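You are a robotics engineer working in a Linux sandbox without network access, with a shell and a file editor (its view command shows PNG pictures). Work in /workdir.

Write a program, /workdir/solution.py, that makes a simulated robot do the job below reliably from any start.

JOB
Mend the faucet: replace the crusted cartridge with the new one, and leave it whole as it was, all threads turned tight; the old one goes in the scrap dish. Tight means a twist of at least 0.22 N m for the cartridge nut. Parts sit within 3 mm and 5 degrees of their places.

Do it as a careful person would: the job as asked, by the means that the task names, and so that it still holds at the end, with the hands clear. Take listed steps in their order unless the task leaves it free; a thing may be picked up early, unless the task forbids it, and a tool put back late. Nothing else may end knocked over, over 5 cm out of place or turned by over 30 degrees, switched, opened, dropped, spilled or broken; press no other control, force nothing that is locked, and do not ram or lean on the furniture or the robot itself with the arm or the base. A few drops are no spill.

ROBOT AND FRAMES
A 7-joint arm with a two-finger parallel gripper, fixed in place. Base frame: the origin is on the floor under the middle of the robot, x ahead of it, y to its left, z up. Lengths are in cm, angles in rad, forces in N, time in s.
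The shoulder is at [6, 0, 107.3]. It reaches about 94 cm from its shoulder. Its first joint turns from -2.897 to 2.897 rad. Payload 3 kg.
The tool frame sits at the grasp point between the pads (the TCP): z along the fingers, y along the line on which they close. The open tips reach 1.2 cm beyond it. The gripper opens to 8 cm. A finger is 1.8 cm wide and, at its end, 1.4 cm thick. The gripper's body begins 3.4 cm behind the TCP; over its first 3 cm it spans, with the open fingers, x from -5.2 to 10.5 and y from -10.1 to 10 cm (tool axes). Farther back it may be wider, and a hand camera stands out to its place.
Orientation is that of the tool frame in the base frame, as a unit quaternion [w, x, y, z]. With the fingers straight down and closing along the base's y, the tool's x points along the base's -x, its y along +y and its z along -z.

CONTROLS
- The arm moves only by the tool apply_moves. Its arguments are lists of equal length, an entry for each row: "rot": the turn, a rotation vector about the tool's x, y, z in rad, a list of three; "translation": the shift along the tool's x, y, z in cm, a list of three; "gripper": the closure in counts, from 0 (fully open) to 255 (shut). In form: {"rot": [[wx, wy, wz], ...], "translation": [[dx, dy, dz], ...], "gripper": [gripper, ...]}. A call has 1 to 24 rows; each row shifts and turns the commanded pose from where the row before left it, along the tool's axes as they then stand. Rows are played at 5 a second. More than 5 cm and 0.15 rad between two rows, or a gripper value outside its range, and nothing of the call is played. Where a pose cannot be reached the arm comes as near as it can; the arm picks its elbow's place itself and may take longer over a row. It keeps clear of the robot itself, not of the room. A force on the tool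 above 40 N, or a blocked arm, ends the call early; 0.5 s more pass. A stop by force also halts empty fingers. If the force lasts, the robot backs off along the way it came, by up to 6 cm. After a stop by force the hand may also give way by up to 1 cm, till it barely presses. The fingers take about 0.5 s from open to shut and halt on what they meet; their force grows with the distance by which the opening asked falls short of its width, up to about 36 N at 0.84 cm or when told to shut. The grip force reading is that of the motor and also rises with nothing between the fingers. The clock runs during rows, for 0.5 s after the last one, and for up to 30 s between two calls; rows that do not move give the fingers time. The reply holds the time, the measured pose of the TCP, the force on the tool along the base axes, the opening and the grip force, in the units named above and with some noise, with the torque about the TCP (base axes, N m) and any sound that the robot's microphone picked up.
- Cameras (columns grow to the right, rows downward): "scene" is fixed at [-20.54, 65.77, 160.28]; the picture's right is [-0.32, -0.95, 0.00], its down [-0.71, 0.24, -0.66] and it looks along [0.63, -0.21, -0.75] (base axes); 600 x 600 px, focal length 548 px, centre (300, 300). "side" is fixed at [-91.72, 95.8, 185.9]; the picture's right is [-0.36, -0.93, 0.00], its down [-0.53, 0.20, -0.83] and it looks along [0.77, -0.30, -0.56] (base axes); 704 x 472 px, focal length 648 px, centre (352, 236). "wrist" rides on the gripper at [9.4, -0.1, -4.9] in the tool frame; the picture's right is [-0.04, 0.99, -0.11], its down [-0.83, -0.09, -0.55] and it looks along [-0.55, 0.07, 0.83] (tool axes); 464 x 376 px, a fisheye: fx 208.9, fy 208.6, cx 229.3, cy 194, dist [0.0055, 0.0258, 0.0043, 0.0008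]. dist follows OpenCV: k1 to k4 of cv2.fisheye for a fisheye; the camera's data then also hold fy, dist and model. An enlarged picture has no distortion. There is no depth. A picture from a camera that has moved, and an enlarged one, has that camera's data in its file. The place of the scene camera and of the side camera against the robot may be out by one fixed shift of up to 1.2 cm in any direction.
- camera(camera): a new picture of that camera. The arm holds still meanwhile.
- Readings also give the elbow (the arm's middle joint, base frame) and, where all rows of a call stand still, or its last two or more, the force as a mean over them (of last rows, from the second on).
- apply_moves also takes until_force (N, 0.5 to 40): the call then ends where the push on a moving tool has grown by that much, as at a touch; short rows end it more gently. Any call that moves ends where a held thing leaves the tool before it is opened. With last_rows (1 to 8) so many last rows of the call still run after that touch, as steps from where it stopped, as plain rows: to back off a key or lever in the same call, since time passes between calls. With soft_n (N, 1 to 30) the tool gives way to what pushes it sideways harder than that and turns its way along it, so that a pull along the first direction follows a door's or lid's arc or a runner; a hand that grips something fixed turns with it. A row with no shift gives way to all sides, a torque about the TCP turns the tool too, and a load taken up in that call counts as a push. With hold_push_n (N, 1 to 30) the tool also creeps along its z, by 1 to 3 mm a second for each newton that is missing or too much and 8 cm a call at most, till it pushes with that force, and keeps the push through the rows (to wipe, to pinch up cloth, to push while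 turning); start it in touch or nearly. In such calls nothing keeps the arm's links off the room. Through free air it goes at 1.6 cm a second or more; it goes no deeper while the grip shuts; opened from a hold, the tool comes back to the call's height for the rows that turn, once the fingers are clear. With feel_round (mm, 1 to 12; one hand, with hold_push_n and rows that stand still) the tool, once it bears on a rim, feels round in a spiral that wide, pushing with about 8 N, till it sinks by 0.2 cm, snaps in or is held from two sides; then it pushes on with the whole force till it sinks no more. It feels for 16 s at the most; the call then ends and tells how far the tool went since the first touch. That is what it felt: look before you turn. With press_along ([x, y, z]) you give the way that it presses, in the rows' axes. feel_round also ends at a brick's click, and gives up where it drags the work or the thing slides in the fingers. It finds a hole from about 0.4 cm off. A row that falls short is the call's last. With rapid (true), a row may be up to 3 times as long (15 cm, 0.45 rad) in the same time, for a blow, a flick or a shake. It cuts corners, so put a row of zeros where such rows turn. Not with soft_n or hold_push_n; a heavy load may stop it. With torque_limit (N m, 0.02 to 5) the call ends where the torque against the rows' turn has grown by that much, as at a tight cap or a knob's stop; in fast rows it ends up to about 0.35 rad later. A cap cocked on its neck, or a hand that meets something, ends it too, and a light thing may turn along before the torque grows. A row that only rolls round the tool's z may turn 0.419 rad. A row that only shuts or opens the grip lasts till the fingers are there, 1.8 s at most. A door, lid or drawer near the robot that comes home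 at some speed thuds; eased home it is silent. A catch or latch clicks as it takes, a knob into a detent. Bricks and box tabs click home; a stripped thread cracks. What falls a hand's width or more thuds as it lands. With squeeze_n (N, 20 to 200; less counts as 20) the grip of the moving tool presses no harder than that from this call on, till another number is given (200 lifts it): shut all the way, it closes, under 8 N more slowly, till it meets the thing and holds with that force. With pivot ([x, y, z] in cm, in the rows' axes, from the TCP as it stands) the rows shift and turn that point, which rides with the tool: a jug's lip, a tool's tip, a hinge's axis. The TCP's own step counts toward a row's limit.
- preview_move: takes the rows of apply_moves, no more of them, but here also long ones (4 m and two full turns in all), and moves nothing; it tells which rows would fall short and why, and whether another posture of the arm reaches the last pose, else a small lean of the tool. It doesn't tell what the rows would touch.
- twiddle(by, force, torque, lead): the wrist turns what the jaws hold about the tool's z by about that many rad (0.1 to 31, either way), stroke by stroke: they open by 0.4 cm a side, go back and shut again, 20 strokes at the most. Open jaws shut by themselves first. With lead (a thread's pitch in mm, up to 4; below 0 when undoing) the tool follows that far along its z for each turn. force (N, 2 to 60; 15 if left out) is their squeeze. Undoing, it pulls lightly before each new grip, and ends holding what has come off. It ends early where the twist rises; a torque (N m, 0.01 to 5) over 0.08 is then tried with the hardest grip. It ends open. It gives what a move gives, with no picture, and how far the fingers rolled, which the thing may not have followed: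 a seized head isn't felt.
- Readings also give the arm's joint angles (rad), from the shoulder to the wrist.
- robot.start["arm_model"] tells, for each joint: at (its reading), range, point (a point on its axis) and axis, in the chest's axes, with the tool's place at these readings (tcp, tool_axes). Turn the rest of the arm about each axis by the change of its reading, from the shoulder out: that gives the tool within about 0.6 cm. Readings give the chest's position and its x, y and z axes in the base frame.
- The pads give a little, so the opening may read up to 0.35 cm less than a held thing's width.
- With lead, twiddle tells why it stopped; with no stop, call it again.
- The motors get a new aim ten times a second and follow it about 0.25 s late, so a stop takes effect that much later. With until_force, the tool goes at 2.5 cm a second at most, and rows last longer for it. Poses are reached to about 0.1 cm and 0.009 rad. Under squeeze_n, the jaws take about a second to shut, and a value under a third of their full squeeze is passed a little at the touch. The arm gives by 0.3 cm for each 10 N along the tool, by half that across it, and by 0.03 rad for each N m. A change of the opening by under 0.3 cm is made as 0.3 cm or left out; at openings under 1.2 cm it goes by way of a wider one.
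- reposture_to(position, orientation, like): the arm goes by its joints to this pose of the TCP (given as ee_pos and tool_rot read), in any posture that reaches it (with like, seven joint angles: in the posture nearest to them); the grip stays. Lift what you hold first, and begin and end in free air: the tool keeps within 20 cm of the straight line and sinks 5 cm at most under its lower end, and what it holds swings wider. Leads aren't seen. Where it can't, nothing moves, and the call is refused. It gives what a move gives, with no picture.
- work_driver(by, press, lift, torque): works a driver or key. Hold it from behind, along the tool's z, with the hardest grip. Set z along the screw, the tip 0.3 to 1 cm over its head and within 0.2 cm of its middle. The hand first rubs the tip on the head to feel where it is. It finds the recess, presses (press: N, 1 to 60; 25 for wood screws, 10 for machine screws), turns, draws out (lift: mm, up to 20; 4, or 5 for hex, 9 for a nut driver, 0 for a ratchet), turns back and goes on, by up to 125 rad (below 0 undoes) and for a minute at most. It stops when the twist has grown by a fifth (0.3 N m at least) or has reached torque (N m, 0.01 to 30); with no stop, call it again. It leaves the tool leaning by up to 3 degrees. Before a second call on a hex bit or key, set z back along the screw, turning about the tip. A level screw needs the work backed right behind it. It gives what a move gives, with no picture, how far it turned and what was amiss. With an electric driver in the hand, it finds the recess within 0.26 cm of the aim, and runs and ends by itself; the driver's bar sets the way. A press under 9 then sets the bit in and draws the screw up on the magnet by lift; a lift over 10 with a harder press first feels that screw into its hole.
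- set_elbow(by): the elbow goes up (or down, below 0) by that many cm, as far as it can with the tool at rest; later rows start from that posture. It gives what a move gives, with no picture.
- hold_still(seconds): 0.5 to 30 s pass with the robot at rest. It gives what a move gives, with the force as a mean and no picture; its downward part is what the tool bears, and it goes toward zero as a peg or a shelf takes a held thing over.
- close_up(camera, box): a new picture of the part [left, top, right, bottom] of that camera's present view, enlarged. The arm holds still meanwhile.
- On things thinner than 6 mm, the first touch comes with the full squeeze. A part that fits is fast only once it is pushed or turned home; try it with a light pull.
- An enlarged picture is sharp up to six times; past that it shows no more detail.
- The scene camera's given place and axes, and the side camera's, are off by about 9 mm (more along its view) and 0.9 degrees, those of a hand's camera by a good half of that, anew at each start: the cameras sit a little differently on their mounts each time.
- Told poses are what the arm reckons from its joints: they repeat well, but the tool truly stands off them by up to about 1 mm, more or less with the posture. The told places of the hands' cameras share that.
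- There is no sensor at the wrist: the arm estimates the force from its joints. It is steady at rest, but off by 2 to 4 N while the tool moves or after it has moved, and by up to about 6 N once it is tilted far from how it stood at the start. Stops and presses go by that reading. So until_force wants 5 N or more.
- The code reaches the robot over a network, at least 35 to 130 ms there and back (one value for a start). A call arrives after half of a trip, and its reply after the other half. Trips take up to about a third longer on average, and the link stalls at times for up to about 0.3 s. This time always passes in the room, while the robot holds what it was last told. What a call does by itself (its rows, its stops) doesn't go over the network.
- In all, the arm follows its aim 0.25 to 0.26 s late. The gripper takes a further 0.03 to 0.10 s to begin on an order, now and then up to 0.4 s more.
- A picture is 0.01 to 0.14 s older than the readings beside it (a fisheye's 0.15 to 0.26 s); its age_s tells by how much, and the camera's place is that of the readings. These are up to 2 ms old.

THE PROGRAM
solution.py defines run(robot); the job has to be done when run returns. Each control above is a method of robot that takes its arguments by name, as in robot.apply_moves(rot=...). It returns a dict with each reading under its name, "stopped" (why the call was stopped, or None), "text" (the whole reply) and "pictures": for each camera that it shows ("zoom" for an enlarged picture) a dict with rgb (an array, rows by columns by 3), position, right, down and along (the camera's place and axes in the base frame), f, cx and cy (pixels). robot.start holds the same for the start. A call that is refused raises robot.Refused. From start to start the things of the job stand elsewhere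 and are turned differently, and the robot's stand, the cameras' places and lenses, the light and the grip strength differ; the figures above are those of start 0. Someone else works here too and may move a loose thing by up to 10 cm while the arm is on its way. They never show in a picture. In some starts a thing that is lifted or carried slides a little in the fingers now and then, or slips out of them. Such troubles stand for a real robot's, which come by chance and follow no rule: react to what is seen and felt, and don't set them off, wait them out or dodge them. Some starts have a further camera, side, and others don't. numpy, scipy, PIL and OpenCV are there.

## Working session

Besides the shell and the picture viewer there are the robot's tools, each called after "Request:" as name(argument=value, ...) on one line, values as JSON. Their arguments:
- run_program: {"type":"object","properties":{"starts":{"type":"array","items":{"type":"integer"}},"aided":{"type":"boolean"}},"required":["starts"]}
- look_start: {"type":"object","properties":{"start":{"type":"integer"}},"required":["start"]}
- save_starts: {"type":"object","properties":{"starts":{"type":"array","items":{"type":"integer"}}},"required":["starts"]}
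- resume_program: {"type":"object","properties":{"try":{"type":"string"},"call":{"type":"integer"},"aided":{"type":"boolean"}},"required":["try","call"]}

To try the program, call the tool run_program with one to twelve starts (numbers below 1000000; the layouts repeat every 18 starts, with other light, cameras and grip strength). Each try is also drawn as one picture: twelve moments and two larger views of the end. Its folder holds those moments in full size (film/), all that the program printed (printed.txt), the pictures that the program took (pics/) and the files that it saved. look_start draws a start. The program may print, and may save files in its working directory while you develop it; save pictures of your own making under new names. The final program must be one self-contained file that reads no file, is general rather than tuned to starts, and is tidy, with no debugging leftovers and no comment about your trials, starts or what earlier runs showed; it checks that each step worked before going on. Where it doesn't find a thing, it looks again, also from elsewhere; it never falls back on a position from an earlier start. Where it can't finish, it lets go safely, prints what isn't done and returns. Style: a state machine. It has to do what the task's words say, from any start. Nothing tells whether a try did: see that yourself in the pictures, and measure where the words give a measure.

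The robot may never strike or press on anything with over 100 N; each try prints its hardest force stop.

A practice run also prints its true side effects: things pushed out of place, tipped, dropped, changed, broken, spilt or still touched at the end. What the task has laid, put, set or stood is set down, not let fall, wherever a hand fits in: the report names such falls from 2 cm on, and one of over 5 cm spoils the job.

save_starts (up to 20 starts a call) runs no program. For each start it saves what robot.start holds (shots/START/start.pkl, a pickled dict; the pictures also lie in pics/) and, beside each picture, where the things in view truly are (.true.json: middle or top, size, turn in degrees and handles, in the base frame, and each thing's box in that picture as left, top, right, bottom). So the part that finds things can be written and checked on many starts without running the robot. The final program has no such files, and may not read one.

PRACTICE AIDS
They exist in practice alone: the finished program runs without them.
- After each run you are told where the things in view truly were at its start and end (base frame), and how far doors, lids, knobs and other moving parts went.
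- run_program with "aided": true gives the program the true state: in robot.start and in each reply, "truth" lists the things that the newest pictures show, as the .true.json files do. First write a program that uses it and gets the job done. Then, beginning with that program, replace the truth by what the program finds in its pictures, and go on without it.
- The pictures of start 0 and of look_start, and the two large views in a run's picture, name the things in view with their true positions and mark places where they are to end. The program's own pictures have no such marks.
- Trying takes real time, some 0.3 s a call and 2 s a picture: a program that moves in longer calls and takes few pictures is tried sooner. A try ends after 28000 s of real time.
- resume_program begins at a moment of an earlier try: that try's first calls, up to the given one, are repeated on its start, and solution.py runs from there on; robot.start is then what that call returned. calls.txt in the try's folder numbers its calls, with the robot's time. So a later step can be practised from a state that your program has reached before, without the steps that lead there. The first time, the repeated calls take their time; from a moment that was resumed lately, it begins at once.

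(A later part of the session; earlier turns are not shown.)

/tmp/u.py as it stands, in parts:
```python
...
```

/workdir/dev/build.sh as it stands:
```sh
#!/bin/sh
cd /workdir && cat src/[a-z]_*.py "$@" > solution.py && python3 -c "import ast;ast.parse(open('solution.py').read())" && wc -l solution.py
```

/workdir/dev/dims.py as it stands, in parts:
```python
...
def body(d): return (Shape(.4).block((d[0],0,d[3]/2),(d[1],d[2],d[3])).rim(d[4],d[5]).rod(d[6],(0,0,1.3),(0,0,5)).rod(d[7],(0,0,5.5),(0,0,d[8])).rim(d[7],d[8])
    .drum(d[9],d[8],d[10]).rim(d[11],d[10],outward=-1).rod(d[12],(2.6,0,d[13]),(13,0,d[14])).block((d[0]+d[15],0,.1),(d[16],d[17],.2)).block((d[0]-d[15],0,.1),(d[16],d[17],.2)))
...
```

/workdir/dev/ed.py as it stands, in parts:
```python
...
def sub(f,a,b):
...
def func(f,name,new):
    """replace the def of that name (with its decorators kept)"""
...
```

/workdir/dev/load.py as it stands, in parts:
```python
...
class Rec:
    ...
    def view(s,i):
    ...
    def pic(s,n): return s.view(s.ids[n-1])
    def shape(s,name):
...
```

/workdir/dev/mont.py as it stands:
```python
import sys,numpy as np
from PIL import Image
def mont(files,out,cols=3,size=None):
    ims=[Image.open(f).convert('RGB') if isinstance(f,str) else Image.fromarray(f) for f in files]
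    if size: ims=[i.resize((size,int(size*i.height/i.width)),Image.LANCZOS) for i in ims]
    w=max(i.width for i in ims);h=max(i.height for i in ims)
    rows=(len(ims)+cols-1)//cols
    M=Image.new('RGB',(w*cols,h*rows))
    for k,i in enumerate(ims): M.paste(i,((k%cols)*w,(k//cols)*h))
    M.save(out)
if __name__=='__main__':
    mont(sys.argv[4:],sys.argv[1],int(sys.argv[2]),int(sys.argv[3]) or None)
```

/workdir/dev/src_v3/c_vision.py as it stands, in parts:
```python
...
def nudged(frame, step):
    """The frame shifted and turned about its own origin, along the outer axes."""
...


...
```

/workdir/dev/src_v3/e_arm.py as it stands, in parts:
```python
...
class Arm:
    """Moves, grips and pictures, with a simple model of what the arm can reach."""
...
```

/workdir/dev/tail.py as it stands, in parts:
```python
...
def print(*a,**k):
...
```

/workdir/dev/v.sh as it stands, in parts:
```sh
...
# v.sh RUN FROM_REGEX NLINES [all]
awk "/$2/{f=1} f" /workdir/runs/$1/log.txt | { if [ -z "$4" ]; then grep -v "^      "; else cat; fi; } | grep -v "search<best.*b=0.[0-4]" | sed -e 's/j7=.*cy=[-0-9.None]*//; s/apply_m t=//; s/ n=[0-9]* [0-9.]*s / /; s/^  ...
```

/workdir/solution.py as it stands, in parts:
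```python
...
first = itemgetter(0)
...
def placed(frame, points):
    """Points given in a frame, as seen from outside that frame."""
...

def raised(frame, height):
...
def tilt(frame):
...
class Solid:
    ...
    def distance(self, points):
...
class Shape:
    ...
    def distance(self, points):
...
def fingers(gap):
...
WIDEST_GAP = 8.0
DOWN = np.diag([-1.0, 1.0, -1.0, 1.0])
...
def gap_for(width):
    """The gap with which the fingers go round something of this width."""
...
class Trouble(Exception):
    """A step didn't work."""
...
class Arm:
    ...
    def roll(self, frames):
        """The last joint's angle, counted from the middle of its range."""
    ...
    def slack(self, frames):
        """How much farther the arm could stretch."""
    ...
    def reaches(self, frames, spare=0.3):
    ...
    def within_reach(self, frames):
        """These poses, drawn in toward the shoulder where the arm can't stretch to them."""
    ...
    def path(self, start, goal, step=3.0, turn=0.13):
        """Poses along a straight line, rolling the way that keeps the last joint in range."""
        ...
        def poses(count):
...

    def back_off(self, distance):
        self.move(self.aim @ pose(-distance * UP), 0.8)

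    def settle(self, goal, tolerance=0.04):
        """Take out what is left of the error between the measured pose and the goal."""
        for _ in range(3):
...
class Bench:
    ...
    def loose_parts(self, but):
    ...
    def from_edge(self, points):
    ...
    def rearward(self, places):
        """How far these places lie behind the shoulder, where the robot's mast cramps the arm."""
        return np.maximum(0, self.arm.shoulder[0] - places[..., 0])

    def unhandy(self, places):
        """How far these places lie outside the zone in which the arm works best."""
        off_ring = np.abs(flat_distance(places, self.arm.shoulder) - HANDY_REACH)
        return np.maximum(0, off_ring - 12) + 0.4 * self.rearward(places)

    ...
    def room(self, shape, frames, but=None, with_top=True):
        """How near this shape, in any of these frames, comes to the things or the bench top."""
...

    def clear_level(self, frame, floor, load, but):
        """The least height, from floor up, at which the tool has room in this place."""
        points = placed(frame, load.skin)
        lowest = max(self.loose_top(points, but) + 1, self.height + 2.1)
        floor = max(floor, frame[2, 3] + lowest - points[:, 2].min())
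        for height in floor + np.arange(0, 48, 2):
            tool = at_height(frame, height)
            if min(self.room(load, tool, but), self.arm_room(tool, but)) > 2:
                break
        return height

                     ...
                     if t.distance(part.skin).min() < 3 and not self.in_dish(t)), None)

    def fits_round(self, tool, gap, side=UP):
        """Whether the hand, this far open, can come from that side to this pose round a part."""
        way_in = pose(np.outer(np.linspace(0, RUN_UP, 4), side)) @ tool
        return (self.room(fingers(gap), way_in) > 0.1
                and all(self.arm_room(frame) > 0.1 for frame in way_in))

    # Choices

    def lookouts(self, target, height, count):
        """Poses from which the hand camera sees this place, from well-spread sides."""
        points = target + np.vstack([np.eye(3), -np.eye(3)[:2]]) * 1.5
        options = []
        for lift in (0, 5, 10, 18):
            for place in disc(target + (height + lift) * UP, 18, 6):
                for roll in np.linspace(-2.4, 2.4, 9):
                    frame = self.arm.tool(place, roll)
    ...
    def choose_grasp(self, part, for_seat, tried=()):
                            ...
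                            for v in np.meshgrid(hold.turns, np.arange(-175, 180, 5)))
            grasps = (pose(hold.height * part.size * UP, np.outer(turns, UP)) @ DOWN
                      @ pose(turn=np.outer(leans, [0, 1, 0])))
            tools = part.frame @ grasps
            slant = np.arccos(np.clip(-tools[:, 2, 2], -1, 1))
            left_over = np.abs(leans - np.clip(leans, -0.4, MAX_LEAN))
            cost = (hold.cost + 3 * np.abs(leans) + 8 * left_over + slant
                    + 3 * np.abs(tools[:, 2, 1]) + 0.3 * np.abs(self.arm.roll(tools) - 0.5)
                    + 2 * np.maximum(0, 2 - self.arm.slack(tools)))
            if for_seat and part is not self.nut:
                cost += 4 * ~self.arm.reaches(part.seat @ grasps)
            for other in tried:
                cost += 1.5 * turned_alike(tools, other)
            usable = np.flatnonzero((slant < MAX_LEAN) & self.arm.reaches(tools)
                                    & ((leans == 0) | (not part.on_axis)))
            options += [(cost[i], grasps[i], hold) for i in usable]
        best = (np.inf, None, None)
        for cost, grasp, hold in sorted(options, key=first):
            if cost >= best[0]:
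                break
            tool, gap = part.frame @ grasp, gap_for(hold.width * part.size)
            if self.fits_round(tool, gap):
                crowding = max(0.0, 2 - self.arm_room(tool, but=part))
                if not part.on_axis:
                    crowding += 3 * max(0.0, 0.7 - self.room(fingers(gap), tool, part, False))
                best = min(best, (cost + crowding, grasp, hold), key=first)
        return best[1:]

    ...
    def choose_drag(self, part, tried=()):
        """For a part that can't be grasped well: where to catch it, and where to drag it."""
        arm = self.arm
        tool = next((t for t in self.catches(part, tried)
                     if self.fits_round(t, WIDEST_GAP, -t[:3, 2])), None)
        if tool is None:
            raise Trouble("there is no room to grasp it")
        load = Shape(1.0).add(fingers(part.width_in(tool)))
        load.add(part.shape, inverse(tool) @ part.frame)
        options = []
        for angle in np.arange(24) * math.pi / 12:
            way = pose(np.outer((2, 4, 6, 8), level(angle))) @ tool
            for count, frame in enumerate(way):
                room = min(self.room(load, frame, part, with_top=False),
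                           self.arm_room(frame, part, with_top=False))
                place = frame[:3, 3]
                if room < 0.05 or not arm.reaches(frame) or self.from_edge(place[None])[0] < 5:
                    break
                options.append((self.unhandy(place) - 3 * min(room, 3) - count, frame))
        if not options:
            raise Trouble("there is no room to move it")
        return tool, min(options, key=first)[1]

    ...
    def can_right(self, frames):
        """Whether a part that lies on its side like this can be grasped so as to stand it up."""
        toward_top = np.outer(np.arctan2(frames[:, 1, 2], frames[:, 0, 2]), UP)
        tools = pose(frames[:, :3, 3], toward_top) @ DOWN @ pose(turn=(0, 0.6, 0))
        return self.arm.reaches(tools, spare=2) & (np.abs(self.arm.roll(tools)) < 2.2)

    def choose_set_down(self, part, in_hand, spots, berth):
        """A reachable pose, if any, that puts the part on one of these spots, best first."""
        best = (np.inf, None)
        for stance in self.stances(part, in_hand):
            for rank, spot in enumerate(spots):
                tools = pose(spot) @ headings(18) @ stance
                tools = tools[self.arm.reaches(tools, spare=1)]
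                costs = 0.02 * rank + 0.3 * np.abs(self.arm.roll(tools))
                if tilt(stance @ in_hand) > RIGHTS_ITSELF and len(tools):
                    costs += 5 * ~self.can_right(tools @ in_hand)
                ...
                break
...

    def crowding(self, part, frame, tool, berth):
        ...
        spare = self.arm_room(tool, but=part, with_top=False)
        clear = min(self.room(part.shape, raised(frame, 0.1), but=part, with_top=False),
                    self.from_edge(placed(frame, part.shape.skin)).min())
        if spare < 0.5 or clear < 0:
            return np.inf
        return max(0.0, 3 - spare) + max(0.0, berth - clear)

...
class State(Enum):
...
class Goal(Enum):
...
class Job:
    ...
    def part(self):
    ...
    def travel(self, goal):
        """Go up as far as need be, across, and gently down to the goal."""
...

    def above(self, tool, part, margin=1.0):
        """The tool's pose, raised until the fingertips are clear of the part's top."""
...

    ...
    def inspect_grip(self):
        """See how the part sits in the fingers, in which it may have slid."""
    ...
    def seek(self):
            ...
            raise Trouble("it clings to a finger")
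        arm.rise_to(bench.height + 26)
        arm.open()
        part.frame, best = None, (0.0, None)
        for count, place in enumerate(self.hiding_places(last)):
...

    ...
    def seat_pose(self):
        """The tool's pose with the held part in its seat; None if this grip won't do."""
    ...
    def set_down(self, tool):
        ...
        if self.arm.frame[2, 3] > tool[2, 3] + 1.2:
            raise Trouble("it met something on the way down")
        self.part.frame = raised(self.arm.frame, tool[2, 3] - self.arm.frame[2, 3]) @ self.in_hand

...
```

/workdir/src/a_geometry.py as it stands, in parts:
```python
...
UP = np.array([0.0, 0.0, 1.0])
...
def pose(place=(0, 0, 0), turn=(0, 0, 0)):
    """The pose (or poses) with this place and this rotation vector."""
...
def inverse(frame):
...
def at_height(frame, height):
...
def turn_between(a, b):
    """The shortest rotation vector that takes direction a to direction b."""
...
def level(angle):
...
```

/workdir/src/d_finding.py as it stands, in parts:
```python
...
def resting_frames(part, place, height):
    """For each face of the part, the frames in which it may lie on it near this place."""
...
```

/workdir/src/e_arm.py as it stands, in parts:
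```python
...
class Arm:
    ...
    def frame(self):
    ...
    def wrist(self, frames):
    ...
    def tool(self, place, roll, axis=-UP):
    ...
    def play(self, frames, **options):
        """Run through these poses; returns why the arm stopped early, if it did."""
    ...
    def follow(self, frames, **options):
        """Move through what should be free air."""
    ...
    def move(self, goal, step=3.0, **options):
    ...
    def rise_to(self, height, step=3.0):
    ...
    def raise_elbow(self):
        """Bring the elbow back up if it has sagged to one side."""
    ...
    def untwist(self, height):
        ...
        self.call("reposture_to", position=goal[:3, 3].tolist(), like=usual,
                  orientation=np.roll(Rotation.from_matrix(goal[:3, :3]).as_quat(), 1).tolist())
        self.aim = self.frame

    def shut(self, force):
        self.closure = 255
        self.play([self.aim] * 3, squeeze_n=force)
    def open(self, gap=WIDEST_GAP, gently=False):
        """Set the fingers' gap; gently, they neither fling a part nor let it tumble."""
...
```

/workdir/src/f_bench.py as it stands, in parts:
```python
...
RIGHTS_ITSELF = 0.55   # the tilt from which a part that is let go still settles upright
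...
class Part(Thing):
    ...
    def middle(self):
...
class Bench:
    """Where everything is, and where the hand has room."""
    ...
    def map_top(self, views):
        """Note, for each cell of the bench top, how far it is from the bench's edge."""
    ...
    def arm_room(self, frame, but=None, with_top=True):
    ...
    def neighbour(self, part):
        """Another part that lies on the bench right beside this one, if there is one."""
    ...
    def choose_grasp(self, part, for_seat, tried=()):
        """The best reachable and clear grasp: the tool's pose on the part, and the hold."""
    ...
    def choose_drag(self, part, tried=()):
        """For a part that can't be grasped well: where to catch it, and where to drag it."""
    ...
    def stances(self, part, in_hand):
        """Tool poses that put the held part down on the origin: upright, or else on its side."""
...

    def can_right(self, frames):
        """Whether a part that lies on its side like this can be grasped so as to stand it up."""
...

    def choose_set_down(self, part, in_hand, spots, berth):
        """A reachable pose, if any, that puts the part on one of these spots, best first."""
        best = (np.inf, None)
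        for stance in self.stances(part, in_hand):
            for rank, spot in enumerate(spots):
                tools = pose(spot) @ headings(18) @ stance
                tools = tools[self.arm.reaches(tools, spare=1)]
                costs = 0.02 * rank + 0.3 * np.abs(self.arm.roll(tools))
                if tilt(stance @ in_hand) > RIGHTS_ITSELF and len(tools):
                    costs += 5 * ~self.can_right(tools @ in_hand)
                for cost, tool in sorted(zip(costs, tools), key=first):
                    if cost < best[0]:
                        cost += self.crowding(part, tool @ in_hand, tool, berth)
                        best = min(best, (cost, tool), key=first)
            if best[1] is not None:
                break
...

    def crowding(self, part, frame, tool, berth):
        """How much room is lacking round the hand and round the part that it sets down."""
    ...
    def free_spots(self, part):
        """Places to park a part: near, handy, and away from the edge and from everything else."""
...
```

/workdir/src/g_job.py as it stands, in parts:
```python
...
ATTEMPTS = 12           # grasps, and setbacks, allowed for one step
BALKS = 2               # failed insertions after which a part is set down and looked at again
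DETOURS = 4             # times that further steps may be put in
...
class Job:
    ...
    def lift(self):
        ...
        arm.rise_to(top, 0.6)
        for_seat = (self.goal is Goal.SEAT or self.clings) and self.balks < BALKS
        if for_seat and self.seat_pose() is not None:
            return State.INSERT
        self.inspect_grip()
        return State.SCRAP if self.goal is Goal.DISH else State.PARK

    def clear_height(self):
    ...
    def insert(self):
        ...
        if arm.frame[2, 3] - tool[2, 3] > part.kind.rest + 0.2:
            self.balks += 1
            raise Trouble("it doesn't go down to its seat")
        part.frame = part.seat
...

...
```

View /tmp/d.png

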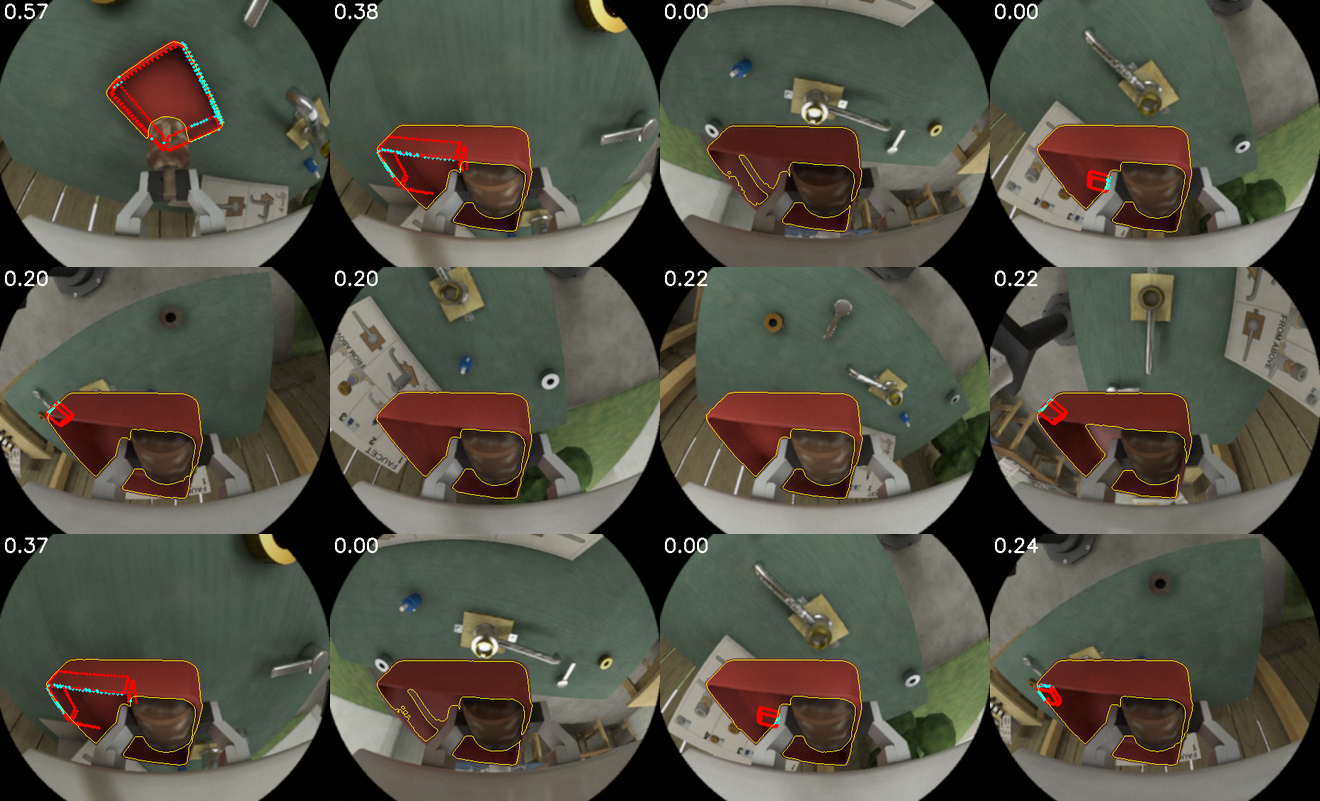

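```bash
cd /workdir && cat > dev/x1.py <<'E'

def run(robot):
    a=Arm(robot); a.rise_to(112)
    for r,z,lean in ((45,108,0),(62,108,0),(45,92,0),(62,92,0),(70,88,0),(62,88,.8),(62,100,.8),(45,88,.8),(62,120,0)):
        def T(b):
            b=math.radians(b); p=a.shoulder+r*level(b); p[2]=z
            return a.tool(p,0,math.sin(lean)*level(b-math.pi/2)-math.cos(lean)*UP)
        e=''
        try:
            a.move(at_height(T(88),max(z,108))); a.raise_elbow(); a.move(T(88))
            a.follow([T(b) for b in range(90,134,2)])
        except Trouble as x: e=str(a.reading['stopped'])[17:70]
        w=a.wrist(a.frame)-a.shoulder; t=a.frame[:3,3]-a.shoulder
        print(r,z,lean,'tcp %.0f wrist %.0f'%(math.degrees(math.atan2(t[1],t[0])),math.degrees(math.atan2(w[1],w[0]))),np.round(a.reading['joint angles'][:4],2),a.reading['elbow'],e)
        sw=np.outer(-0.03*np.arange(1,1+max(3,int((math.atan2(t[1],t[0])-1.55)/.03))),UP)
        s=a.play(pose(a.shoulder,sw)@pose(-a.shoulder)@a.aim)
        try: a.rise_to(108)
        except Trouble: print('  rise blocked')
E
dev/build.sh dev/x1.py
```

```text
2033 solution.py
```

Request:
run_program(starts=[181], aided=true)

```text
start 181: the program ran to its end; ended at 147 s after 50 calls; force stops 0; side effects: none; picture: runs/064_start181/film.png
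truly, at the start (base frame, cm): new cartridge middle [45.3, 21.9, 77.1], turned -180.0 degrees; faucet shroud middle [57.5, 9.1, 82.0], turned -97.0 degrees; faucet lever middle [57.0, 5.5, 85.4], turned -97.0 degrees; faucet scrap top [45.3, -12.7, 74.1], turned -76.0 degrees; scrap dish middle [45.3, -12.7, 75.1], turned -76.0 degrees
truly, at the end (base frame, cm): new cartridge middle [45.3, 21.9, 77.1], turned -180.0 degrees; faucet shroud middle [57.5, 9.1, 82.0], turned -97.0 degrees; faucet lever middle [57.0, 5.5, 85.4], turned -97.0 degrees; faucet scrap top [45.3, -12.7, 74.1], turned -76.0 degrees
45 108 0 tcp 121 wrist 121 [ 2.85 -0.39 -0.69  2.37] [13.4, 3.31, 138.9] 
62 108 0 tcp 132 wrist 132 [1.7  0.26 0.67 1.77] [-1.0, 13.71, 136.09] 
45 92 0 tcp 117 wrist 117 [ 2.16 -0.03 -0.12  2.55] [2.8, 6.49, 139.09] 
62 92 0 tcp 132 wrist 132 [2.01 0.41 0.31 1.95] [-4.69, 16.72, 133.2] 
70 88 0 tcp 132 wrist 132 [1.84 0.78 0.58 1.56] [-5.6, 24.89, 125.0] 
62 88 0.8 tcp 132 wrist 142 [1.83 0.78 0.83 1.77] [-6.52, 23.9, 125.69] 
62 100 0.8 tcp 132 wrist 144 [1.78 0.58 0.9  1.76] [-4.68, 19.7, 131.01] 
45 88 0.8 tcp 121 wrist 134 [1.04 0.95 1.42 2.35] [12.2, 26.91, 124.68] 
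62 120 0 tcp 132 wrist 132 [1.39 0.35 1.12 1.48] [1.3, 15.4, 135.71]
```

```bash
cd /workdir && cat > dev/x1.py <<'E'

def run(robot):
    robot.start['pictures']=robot.camera(camera='wrist')['pictures']
    a=Arm(robot)
    def P(s):
        w=a.wrist(a.frame)-a.shoulder
        print(s,a.frame[:3,3].round(1),a.frame[:3,2].round(2),'wrist',w.round(1),np.round(a.reading['joint angles'],2),a.reading['elbow'],a.reading['stopped'])
    P('start'); print(a.shoulder, robot.start['arm_model']['range'][0])
    for c in ('side','scene'):
        try: robot.camera(camera=c)
        except robot.Refused: pass
    for i in range(3):
        sw=np.outer(-0.03*np.arange(1,6),UP)
        a.play(pose(a.shoulder,sw)@pose(-a.shoulder)@a.aim); P('swing')
    a.rise_to(110); P('rise')
E
dev/build.sh dev/x1.py
```

```text
2030 solution.py
```

Request:
resume_program(try="063_start193", call=312)

```text
start 193: the program ran to its end; ended at 564 s after 7 calls; force stops 0; side effects: none; picture: runs/065_start193/film.png
truly, at the start (base frame, cm): new cartridge middle [4.2, 51.7, 77.0], turned 100.0 degrees; faucet shroud middle [16.5, 59.7, 81.9], turned -32.0 degrees; faucet lever middle [19.5, 57.8, 85.2], turned -32.0 degrees; faucet scrap top [26.9, 39.5, 74.2], turned -46.0 degrees; scrap dish middle [26.9, 39.5, 75.2], turned -46.0 degrees
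truly, at the end (base frame, cm): new cartridge middle [4.2, 51.7, 77.0], turned 100.0 degrees; faucet shroud middle [16.5, 59.7, 81.9], turned -32.0 degrees; faucet lever middle [3.7, 72.8, 75.1], turned 56.0 degrees; crusted cartridge middle [16.4, 59.6, 82.4], turned -32.0 degrees; faucet scrap top [26.9, 39.5, 74.2], turned -46.0 degrees; leaflet middle [34.8, 72.0, 87.4], turned -25.0 degrees
start [-5.1 69.7 94.6] [ 0.81 -0.   -0.58] wrist [-24.7  62.8   3.8] [ 2.06  0.87 -0.17  1.2  -0.74  1.52 -1.01] [-6.49, 26.69, 121.3] stopped in row 6: the arm was blocked (arm near the robot's body); the commanded pose is now the measured one
[  6.    0.  107.3] [-2.86234, 2.86234]
swing [ 5.4 70.6 94.4] [ 0.8  -0.12 -0.58] wrist [-15.1  65.9   3.6] [ 1.93  0.88 -0.2   1.2  -0.72  1.51 -1.02] [-2.78, 28.2, 121.2] None
swing [16.  69.9 94.3] [ 0.78 -0.24 -0.58] wrist [-5.1 67.4  3.5] [ 1.8   0.89 -0.23  1.2  -0.7   1.5  -1.02] [1.18, 29.19, 121.1] None
swing [26.3 67.7 94.4] [ 0.73 -0.35 -0.58] wrist [ 5.  67.4  3.6] [ 1.69  0.9  -0.3   1.2  -0.65  1.48 -1.04] [4.87, 29.68, 120.9] None
rise [ 26.3  67.7 109.8] [ 0.73 -0.35 -0.58] wrist [ 3.7 66.9 17.6] [ 1.69  0.77 -0.3   1.04 -0.68  1.69 -1.23] [5.1, 27.8, 124.5] None
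```

```bash
cd /workdir && ls runs/065_start193/pics/*.png | tail -4; python3 dev/mont.py /tmp/s.png 2 640 $(ls runs/065_start193/pics/*side.png | tail -1) $(ls runs/065_start193/pics/*scene.png | tail -1); python3 - <<'E'
import pickle,glob,numpy as np
for k in range(18):
    try: s=pickle.load(open(f'/workdir/shots/{k}/start.pkl','rb'))
    except Exception as e: continue
    print(k,np.round(s['pictures']['scene']['position']), s['ee_pos'], np.round(s['joint angles'][0],2))
E
```

```text
runs/065_start193/pics/357_wrist.png
runs/065_start193/pics/358_side.png
runs/065_start193/pics/359_scene.png
0 [-21.  66. 160.] [37.87, 6.25, 113.41] 0.23
1 [ 23.  66. 142.] [47.92, 7.74, 106.89] 0.17
2 [-14.  56. 163.] [36.54, 13.78, 106.16] 0.4
3 [-11.  87. 156.] [46.5, 26.68, 107.78] 0.58
4 [-42.  32. 142.] [37.18, 28.14, 111.17] 0.72
5 [-31.  82. 139.] [7.12, 50.73, 104.74] 1.25
6 [ 50.  -8. 144.] [17.12, 51.68, 108.73] 1.35
7 [-35.  78. 149.] [-2.03, 38.93, 113.46] 1.15
8 [124.  16. 167.] [0.77, 44.86, 103.46] 0.87
9 [-65.  70. 153.] [46.3, 11.2, 103.39] 0.27
10 [ 39. -33. 136.] [7.18, 53.5, 110.54] 1.4
11 [ 43. -13. 166.] [37.97, 39.65, 107.04] 0.88
12 [-29.  79. 144.] [13.76, 36.04, 110.14] 1.34
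13 [-36.  49. 141.] [48.41, 26.69, 106.16] 0.56
14 [ 42. -16. 162.] [37.46, 10.67, 108.25] 0.56
15 [ 73.   9. 155.] [33.68, 16.93, 112.31] 0.5
16 [ 21. -28. 141.] [15.67, 53.19, 110.05] 1.38
17 [-35.  48. 142.] [31.28, 43.63, 104.13] 1.01
```

View /tmp/s.png

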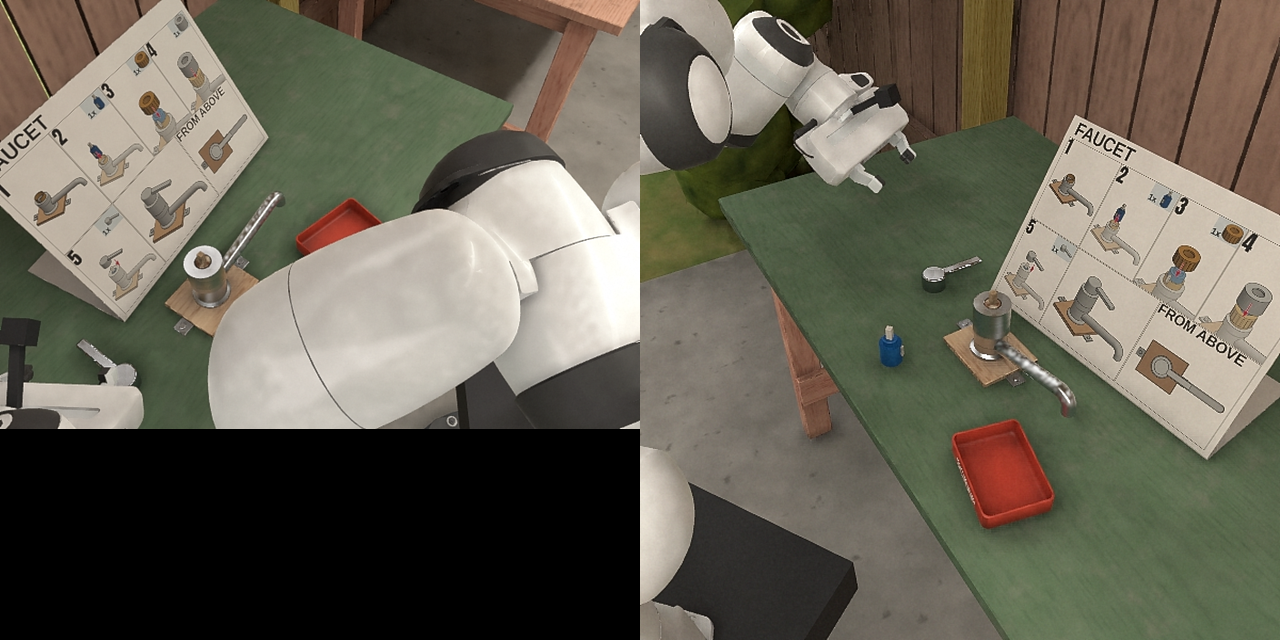

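```bash
cd /workdir && python3 - <<'E'
exec(open('/workdir/dev/ed.py').read())
func('e','back_off','''
    def back_off(self, distance):
        """Draw back along the fingers by this distance, or as far as the arm can."""
        self.play(self.within_reach(self.path(self.aim, self.aim @ pose(-distance * UP), 0.8)))
''')
sub('e','''.as_quat(), 1).tolist())
        self.aim = self.frame
''','''.as_quat(), 1).tolist())
        self.aim = self.frame
        if self.twisted:
            raise Trouble("the wrist didn't turn back")
''')
sub('g','''    def above(self''','''    def stand_off(self):
        """Take the empty hand up out of the way. A leaning one is brought upright first."""
        arm, bench = self.arm, self.bench
        if tilt(arm.aim @ DOWN) > 0.3:
            tool = arm.within_reach(arm.tool(arm.aim[:3, 3], arm.roll(arm.aim))[None])[0]
            self.travel(at_height(tool, bench.clear_level(tool, tool[2, 3], fingers(arm.gap))))
        arm.rise_to(bench.height + 26)

    def above(self''')
sub('f','def clear_level(self, frame, floor, load, but):','def clear_level(self, frame, floor, load, but=None):')
sub('g','''        arm.rise_to(bench.height + 26)
        arm.open()
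''','''        if arm.twisted:
            return State.UNTWIST
        self.stand_off()
        arm.open()
''')
sub('g','''        for_seat = (self.goal is Goal.SEAT or self.clings) and self.balks < BALKS
        if for_seat and self.seat_pose() is not None:
            return State.INSERT
        self.inspect_grip()
        return State.SCRAP if self.goal is Goal.DISH else State.PARK
''','''        goal = Goal.SEAT if self.clings else self.goal
        if self.balks >= BALKS:
            goal = Goal.BENCH
        if goal is Goal.SEAT and self.seat_pose() is not None:
            return State.INSERT
        self.inspect_grip()
        return State.SCRAP if goal is Goal.DISH else State.PARK
''')
sub('g','''            raise Trouble("it met something on the way down")''','''            self.balks += 1
            raise Trouble("it met something on the way down")''')
sub('g',"# failed insertions after which a part is set down and looked at again","# failures to put a part in, after which it is looked at afresh")
# rearward wrist
sub('f','''    def unhandy(self''','''    def cramped(self, tools):
        """How much too far behind the shoulder the wrist is in these poses."""
        return np.maximum(0, self.rearward(self.arm.wrist(tools)) - 12)

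    def unhandy(self''')
sub('f',"where the robot's mast cramps the arm","where the robot's body cramps the arm")
sub('f','+ 2 * np.maximum(0, 2 - self.arm.slack(tools)))','+ 2 * np.maximum(0, 2 - self.arm.slack(tools)) + 0.3 * self.cramped(tools))')
sub('f','costs = 0.02 * rank + 0.3 * np.abs(self.arm.roll(tools))','costs = 0.02 * rank + 0.3 * (np.abs(self.arm.roll(tools)) + self.cramped(tools))')
sub('f','''        return self.arm.reaches(tools, spare=2) & (np.abs(self.arm.roll(tools)) < 2.2)
''','''        return (self.arm.reaches(tools, spare=2) & (np.abs(self.arm.roll(tools)) < 2.2)
                & (self.cramped(tools) == 0))
''')
# fingers at a set-down
sub('f','''        clear = min(self.room(part.shape, raised(frame, 0.1), but=part, with_top=False),
                    self.from_edge(placed(frame, part.shape.skin)).min())
        if spare < 0.5 or clear < 0:
''','''        opened = fingers(gap_for(self.arm.gap))
        clear = min(self.room(part.shape, raised(frame, 0.1), but=part, with_top=False),
                    self.from_edge(placed(frame, part.shape.skin)).min())
        if spare < 0.5 or clear < 0 or self.room(opened, raised(tool, 0.5), but=part) < 0.2:
''')
# nothing else between the fingers
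sub('f','''    # Choices
''','''    def takes_along(self, tool, gap, part):
        """Whether the fingers, closing on the part, would catch another loose thing with it."""
        across = np.linspace(-gap / 2, gap / 2, 25)
        between = placed(tool, np.array([(x, y, 1.2) for x in (-0.9, 0.9) for y in across]))
        return any(t.distance(between).min() < 0.1 for t in (self.dish, *self.loose_parts(part)))

    # Choices
''')
sub('f','            if self.fits_round(tool, gap):\n','            if self.fits_round(tool, gap) and not self.takes_along(tool, gap, part):\n')
sub('f','''                     if self.fits_round(t, WIDEST_GAP, -t[:3, 2])), None)''','''                     if self.fits_round(t, WIDEST_GAP, -t[:3, 2])
                     and not self.takes_along(t, WIDEST_GAP, part)), None)''')
E
dev/build.sh; awk 'length>100' solution.py; python3 /tmp/u.py; grep -E '^[A-Z]|!!' runs/063_start178/log.txt | grep -B6 -A5 -m1 'no room to move' | cut -c1-130; grep -E '^[A-Z]|!!' runs/063_start191/log.txt | grep -B4 -A4 -m1 'no room to move' | cut -c1-130;  grep -E '^[A-Z]|!!' runs/063_start184/log.txt | awk '{printf "%s%s ", substr($1,1,4), ($1=="VERIFY"? "["$NF"]":"")}'
```

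```text
2044 solution.py
unused ['_', 'approach', 'check_stem', 'drag', 'give_up', 'grip', 'make_room', 'measure', 'next_step', 'press', 'release', 'scrap', 'seek', 'survey', 'tighten', 'unscrew', 'verify', 'withdraw']
undefined set()
  !! Dropped('TEST let go')
SEEK n=858 crusted cartridge (62.39,19.69,85.93) y-30.1 t0.1 TRUE (62.30,21.50,73.2) y50.0 t90
VERIFY n=875 crusted cartridge (64.84,19.30,75.58) y50.7 t89.7 TRUE (62.30,21.50,73.2) y50.0 t90
APPROACH n=875 crusted cartridge (64.84,19.30,75.58) y50.7 t89.7 TRUE (62.30,21.50,73.2) y50.0 t90
MAKE_ROOM n=875 crusted cartridge (64.84,19.30,75.58) y50.7 t89.7 TRUE (62.30,21.50,73.2) y50.0 t90
DRAG n=875 crusted cartridge (64.84,19.30,75.58) y50.7 t89.7 TRUE (62.30,21.50,73.2) y50.0 t90
  !! Trouble('there is no room to move it')
SEEK n=875 crusted cartridge (64.84,19.30,75.58) y50.7 t89.7 TRUE (62.30,21.50,73.2) y50.0 t90
VERIFY n=890 crusted cartridge (64.84,19.30,75.61) y50.3 t89.9 TRUE (62.30,21.50,73.2) y50.0 t90
APPROACH n=890 crusted cartridge (64.84,19.30,75.61) y50.3 t89.9 TRUE (62.30,21.50,73.2) y50.0 t90
MAKE_ROOM n=890 crusted cartridge (64.84,19.30,75.61) y50.3 t89.9 TRUE (62.30,21.50,73.2) y50.0 t90
DRAG n=890 crusted cartridge (64.84,19.30,75.61) y50.3 t89.9 TRUE (62.30,21.50,73.2) y50.0 t90
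VERIFY n=917 crusted cartridge (54.90,7.85,76.88) y-75.0 t89.7 TRUE (57.90,8.80,74.8) y-74.0 t90
APPROACH n=917 crusted cartridge (54.90,7.85,76.88) y-75.0 t89.7 TRUE (57.90,8.80,74.8) y-74.0 t90
MAKE_ROOM n=917 crusted cartridge (54.90,7.85,76.88) y-75.0 t89.7 TRUE (57.90,8.80,74.8) y-74.0 t90
DRAG n=917 crusted cartridge (54.90,7.85,76.88) y-75.0 t89.7 TRUE (57.90,8.80,74.8) y-74.0 t90
  !! Trouble('there is no room to move it')
SEEK n=917 crusted cartridge (54.90,7.85,76.88) y-75.0 t89.7 TRUE (57.90,8.80,74.8) y-74.0 t90
VERIFY n=932 crusted cartridge (54.90,7.83,76.86) y-75.2 t89.6 TRUE (57.90,8.80,74.8) y-74.0 t90
WITHDRAW n=932 new cartridge (44.18,75.88,74.83) y0.0 t0.0 TRUE (44.50,75.40,74.9) y2.0 t0
SURV MEAS NEXT APPR GRIP LIFT PARK !! SEEK VERI[t180] APPR GRIP LIFT PARK RELE SEEK VERI[t90] APPR GRIP LIFT PARK RELE SEEK VERI[t90] APPR GRIP LIFT PARK RELE SEEK VERI[t90] APPR GRIP LIFT PARK RELE SEEK VERI[t90] APPR GRIP LIFT PARK RELE SEEK VERI[t90] APPR !! SEEK VERI[t90] APPR !! SEEK VERI[t90] APPR GRIP LIFT PARK RELE SEEK VERI[t90] APPR GRIP LIFT PARK RELE SEEK VERI[t90] APPR GRIP LIFT PARK !! SEEK VERI[t0] NEXT APPR GRIP LIFT PARK !! SEEK VERI[t90] APPR GRIP LIFT PARK RELE !! SEEK !! SEEK !! SEEK !! SEEK !! SEEK !! SEEK !! SEEK !! SEEK !! SEEK !! SEEK !! SEEK !! GIVE WITH !! 
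```

```bash
cd /workdir && grep -E '^(VERIFY|PARK|RELEASE|SEEK)|!!' runs/063_start184/log.txt | head -42 | sed 's/ lever//; s/n=[0-9]* //' | cut -c1-110; cat > dev/t15.py <<'E'
exec(open('/workdir/dev/load.py').read())
R=Rec(sys.argv[1]); last=None
for f in R.fits:
    if f[1]=='inspect_grip' and f[3]!=last:
        last=f[3]; T=R.view(f[3][0]).tool; h=inverse(T)@f[4][1]
        print(f[2],'tool',T[:3,3].round(1),'axis',T[:3,2].round(2),'angle to part axis',round(math.degrees(math.acos(-h[2,2]))),'b',round(f[4][0],2))
E
python3 dev/t15.py 063_start184
```

```text
PARK (20.75,52.48,86.12) y-35.5 t1.2 TRUE (20.77,52.46,86.1) y-36.0 t0
  !! Dropped('TEST let go')
SEEK (50.74,37.63,85.18) y-100.1 t0.2 TRUE (55.90,31.10,73.3) y-133.0 t180
VERIFY (58.29,33.65,76.04) y-133.6 t179.4 TRUE (55.90,31.10,73.3) y-133.0 t180
PARK (58.26,33.73,77.90) y-133.4 t177.9 TRUE (55.90,31.20,75.2) y-133.0 t180
RELEASE (58.41,38.71,75.52) y-171.5 t95.2 TRUE (54.70,39.50,72.5) y-170.0 t98
SEEK (58.39,38.34,75.52) y-163.2 t95.2 TRUE (54.70,39.50,72.1) y-174.0 t90
VERIFY (58.25,38.48,75.34) y-173.9 t90.3 TRUE (54.70,39.50,72.1) y-174.0 t90
PARK (58.23,38.53,77.22) y-174.2 t90.3 TRUE (54.70,39.50,74.0) y-175.0 t90
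RELEASE (58.53,38.71,75.49) y-170.8 t89.7 TRUE (54.90,39.50,72.1) y-171.0 t89
SEEK (58.38,38.58,75.49) y-172.2 t89.7 TRUE (54.80,39.40,72.1) y-172.0 t90
VERIFY (58.39,38.64,75.30) y-171.9 t89.7 TRUE (54.80,39.40,72.1) y-172.0 t90
PARK (58.39,38.72,77.25) y-173.0 t89.7 TRUE (54.70,39.60,74.0) y-174.0 t91
RELEASE (58.39,38.73,75.37) y-172.5 t89.9 TRUE (54.70,39.60,72.1) y-173.0 t91
SEEK (58.32,38.64,75.37) y-174.3 t89.9 TRUE (54.70,39.60,72.1) y-174.0 t90
VERIFY (58.25,38.66,75.30) y-174.2 t89.2 TRUE (54.70,39.60,72.1) y-174.0 t90
PARK (58.18,38.76,77.21) y-175.9 t89.2 TRUE (54.60,39.80,74.0) y-177.0 t91
RELEASE (58.57,38.75,75.47) y-171.3 t89.8 TRUE (54.90,39.50,72.1) y-172.0 t91
SEEK (58.42,38.60,75.47) y-173.2 t89.8 TRUE (54.80,39.50,72.1) y-173.0 t90
VERIFY (58.43,38.66,75.29) y-173.1 t89.3 TRUE (54.80,39.50,72.1) y-173.0 t90
PARK (58.41,38.69,77.26) y-171.7 t89.3 TRUE (54.80,39.50,74.1) y-172.0 t90
RELEASE (58.53,38.61,75.49) y-169.7 t90.3 TRUE (54.90,39.20,72.1) y-170.0 t90
SEEK (58.45,38.38,75.49) y-172.0 t90.3 TRUE (54.80,39.20,72.1) y-171.0 t90
VERIFY (58.40,38.49,75.31) y-171.2 t89.7 TRUE (54.80,39.20,72.1) y-171.0 t90
  !! Trouble('the fingers met something on their way round it')
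SEEK (58.44,38.49,75.31) y-170.7 t89.7 TRUE (54.80,39.30,72.1) y-171.0 t91
VERIFY (58.40,38.50,75.33) y-171.6 t89.1 TRUE (54.80,39.30,72.1) y-171.0 t90
  !! Trouble('the fingers met something on their way round it')
SEEK (58.44,38.49,75.33) y-171.1 t89.1 TRUE (54.80,39.30,72.1) y-171.0 t90
VERIFY (57.78,38.42,75.36) y-171.7 t90.0 TRUE (54.20,39.20,72.1) y-171.0 t90
PARK (57.75,38.52,77.20) y-171.4 t90.0 TRUE (54.20,39.30,74.0) y-172.0 t90
RELEASE (58.53,38.64,75.51) y-170.3 t89.9 TRUE (54.90,39.30,72.1) y-170.0 t90
SEEK (58.38,38.47,75.51) y-171.5 t89.9 TRUE (54.80,39.30,72.1) y-171.0 t90
VERIFY (58.38,38.54,75.33) y-171.0 t89.9 TRUE (54.80,39.30,72.1) y-171.0 t90
PARK (58.45,38.61,77.28) y-170.2 t89.9 TRUE (54.80,39.30,74.0) y-171.0 t90
RELEASE (58.53,38.77,75.53) y-169.7 t89.6 TRUE (54.90,39.50,72.1) y-170.0 t90
SEEK (58.41,38.46,75.53) y-172.9 t89.6 TRUE (54.80,39.50,72.1) y-172.0 t90
VERIFY (58.38,38.65,75.29) y-171.9 t89.9 TRUE (54.80,39.50,72.1) y-172.0 t90
PARK (58.34,38.73,77.31) y-173.3 t90.8 TRUE (54.70,39.60,74.0) y-174.0 t91
  !! Dropped('it slipped out of the fingers')
SEEK (58.39,38.70,83.50) y-173.3 t90.8 TRUE (59.90,32.20,72.3) y176.0 t20
VERIFY (63.63,32.04,73.33) y171.7 t0.3 TRUE (63.67,32.01,73.3) y172.0 t0
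lever tool [20.7 52.5 88.3] axis [ 0.01 -0.01 -1.  ] angle to part axis 0 b 0.76
lever tool [58.2 33.7 77.6] axis [ 0.59 -0.58 -0.56] angle to part axis 125 b 0.83
lever tool [58.2 39.3 77.2] axis [ 0.01 -0.43 -0.9 ] angle to part axis 65 b 0.76
lever tool [58.3 39.5 77.2] axis [ 0.03 -0.42 -0.91] angle to part axis 65 b 0.74
lever tool [58.1 39.5 77.2] axis [ 0.   -0.41 -0.91] angle to part axis 65 b 0.72
lever tool [58.3 39.5 77.3] axis [-0.02 -0.08 -1.  ] angle to part axis 85 b 0.78
lever tool [57.7 39.2 77.3] axis [ 0.03 -0.42 -0.91] angle to part axis 65 b 0.76
lever tool [58.3 39.4 77.2] axis [-0.02 -0.09 -1.  ] angle to part axis 85 b 0.81
lever tool [58.3 39.4 77.2] axis [ 0.02 -0.43 -0.9 ] angle to part axis 65 b 0.72
lever tool [63.8 32.  77.4] axis [-0.01  0.01 -1.  ] angle to part axis 1 b 0.83
lever tool [ 6.9 56.7 77.2] axis [-0.09 -0.41 -0.91] angle to part axis 65 b 0.44
```

```bash
cd /workdir && python3 - <<'E'
exec(open('/workdir/dev/ed.py').read())
func('f','can_right','''
    def can_right(self, part, frame):
        """Whether a part that lies on its side like this can be grasped so as to stand it up."""
        arm, top = self.arm, frame[:3, 2]
        grip = frame[:3, 3] + part.kind.holds[0].height * top
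        tool = pose(grip, math.atan2(top[1], top[0]) * UP) @ DOWN @ pose(turn=(0, 0.7, 0))
        return (arm.reaches(tool, spare=2, flexion=0.25) and abs(arm.roll(tool)) < 2.2
                and not self.cramped(tool) and self.arm_room(tool, part, with_top=False) > 2)
''')
sub('f','''                if tilt(stance @ in_hand) > RIGHTS_ITSELF and len(tools):
                    costs += 5 * ~self.can_right(tools @ in_hand)
''','')
sub('f','''        for stance in self.stances(part, in_hand):
''','''        for stance in self.stances(part, in_hand):
            on_side = tilt(stance @ in_hand) > RIGHTS_ITSELF
''')
sub('f','''                        cost += self.crowding(part, tool @ in_hand, tool, berth)
''','''                        cost += self.crowding(part, tool @ in_hand, tool, berth)
                        cost += 5 * (on_side and not self.can_right(part, tool @ in_hand))
''')
E
cat > dev/t16.py <<'E'
exec(open('/workdir/dev/load.py').read())
class Rb: pass
rb=Rb(); rb.start=pickle.load(open('/workdir/shots/0/start.pkl','rb'))
runs=[f'044_start{k}' for k in range(112,124)]+[f'057_start{k}' for k in (164,165,176)]+['053_start142','058_start143','058_start145','058_start162']
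import collections; tally=collections.Counter(); tmax=0
for n,run in enumerate(runs):
    r=Rec(run); fits=[f for f in r.fits if f[2].startswith('crust')] or r.fits[-1:]
    f=fits[0]; arm=Arm(rb); arm.reading=dict(arm.reading); b=Bench(arm,f[5]['faucet body'],f[6])
    if len(f[5])<8: continue
    for t in (b.lever,b.shroud,b.nut,b.old,b.new,b.dish,b.leaflet): t.frame=f[5][t.name]
    b.map_top([r.pic(i) for i in (1,2,3)])
    for k in range(int(sys.argv[1])):
        rng=np.random.default_rng(100*n+k)
        for t in (b.lever,b.shroud,b.nut,b.old,b.new): t.frame=f[5][t.name]
        part=[b.lever,b.shroud,b.nut,b.new][k%4]; u=rng.uniform(0.3,1.1); c=u*part.place+(1-u)*b.body.place; part.frame=None
        while True:
            place=c+np.r_[rng.normal(size=2)*6,0]
            faces=list(resting_frames(part,place,b.height)); q=rng.integers(1,len(faces))
            if part is b.new and q==2: continue
            fr=faces[q][rng.integers(len(faces[q]))]
            if b.room(part.shape,fr,with_top=False)>0 and b.from_edge(fr[None,:3,3])[0]>2 and placed(inverse(b.leaflet.frame),fr[None,:3,3])[0,1]<0: break
        part.frame=fr; res=''; tried=[]
        for it in range(12):
            t0=time.time(); g,h=b.choose_grasp(part,True,tried)
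            if g is None:
                nb=b.neighbour(part)
                if nb is not None: nb.frame=None; res+='n'; continue
                try: s,e=b.choose_drag(part,tried)
                except Trouble as e: res+='!'; break
                tried.append(s); part.frame=e@inverse(s)@part.frame; res+='d'; continue
            tried.append(part.frame@g); arm.reading['finger_gap']=h.width*b.size; ih=inverse(g)
            T=b.choose_set_down(part,ih,b.free_spots(part),6); tmax=max(tmax,time.time()-t0)
            if T is None: res+='?'; break
            F=T@ih
            if tilt(F)<RIGHTS_ITSELF: res+='U'; break
            res+='s'; F=nudged(F,np.r_[0,0,0,turn_between(F[:3,2],F[:3,2]*[1,1,0])]); part.frame=F
            part.frame=raised(F,b.height+part.shape.solids[0].half[0]-part.middle[2])
        tally[res]+=1
        if len(res)>3 or res[-1]!='U': print(run,part.name,q,res,part.middle.round(),flush=True)
print(tally,tmax)
E
export OMP_NUM_THREADS=1; (SRC=/workdir/dev/src_v3 timeout 570 python3 dev/t16.py 8 > /tmp/t16a.txt 2>&1; ) & timeout 570 python3 dev/t16.py 8; wait; echo OLD; cat /tmp/t16a.txt
```

```text
044_start113 cartridge nut 1 ddddddndU [62. 33. 77.]
044_start114 lever 2 sddddddddddd [61. 38. 76.]
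044_start116 lever 2 ssssssssssss [20. 56. 75.]
044_start119 lever 2 ssssssssssss [49. 54. 77.]
044_start120 lever 2 ssssssssssss [22. 67. 77.]
044_start122 cartridge nut 1 ! [59. 22. 76.]
044_start122 cartridge nut 1 d! [59. 22. 76.]
044_start123 new cartridge 1 ddddsU [11. 74. 75.]
057_start164 cartridge nut 2 ! [57. 50. 76.]
057_start165 new cartridge 3 ! [26. 89. 76.]
053_start142 lever 2 sddddddndddd [25. 67. 76.]
Counter({'U': 73, 'sU': 52, 'dU': 4, 'ssU': 3, 'ssssssssssss': 3, '!': 3, 'ddddddndU': 1, 'sddddddddddd': 1, 'dsU': 1, 'd!': 1, 'ddddsU': 1, 'sddddddndddd': 1}) 4.49199914932251
OLD
044_start113 cartridge nut 1 ddddsU [22. 67. 77.]
044_start115 shroud 2 sssssssU [61. 41. 76.]
044_start116 lever 2 ssssssssssss [20. 56. 75.]
044_start119 lever 2 ssssssssssss [52. 52. 77.]
044_start120 lever 2 ssssssssssss [22. 67. 77.]
044_start122 cartridge nut 1 ! [59. 22. 76.]
044_start122 lever 2 sddddddddddd [38. 53. 76.]
044_start122 cartridge nut 1 d! [59. 22. 76.]
044_start123 new cartridge 1 ddddsU [11. 74. 75.]
057_start164 lever 2 ssssssssssss [31. 64. 77.]
057_start164 cartridge nut 2 ! [57. 50. 76.]
057_start165 new cartridge 3 ! [26. 89. 76.]
058_start162 lever 2 sssssU [16. 60. 76.]
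Counter({'U': 74, 'sU': 47, 'ssU': 5, 'ssssssssssss': 4, '!': 3, 'dU': 3, 'ddddsU': 2, 'dsU': 2, 'sssssssU': 1, 'sddddddddddd': 1, 'd!': 1, 'sssssU': 1}) 5.269943714141846
```

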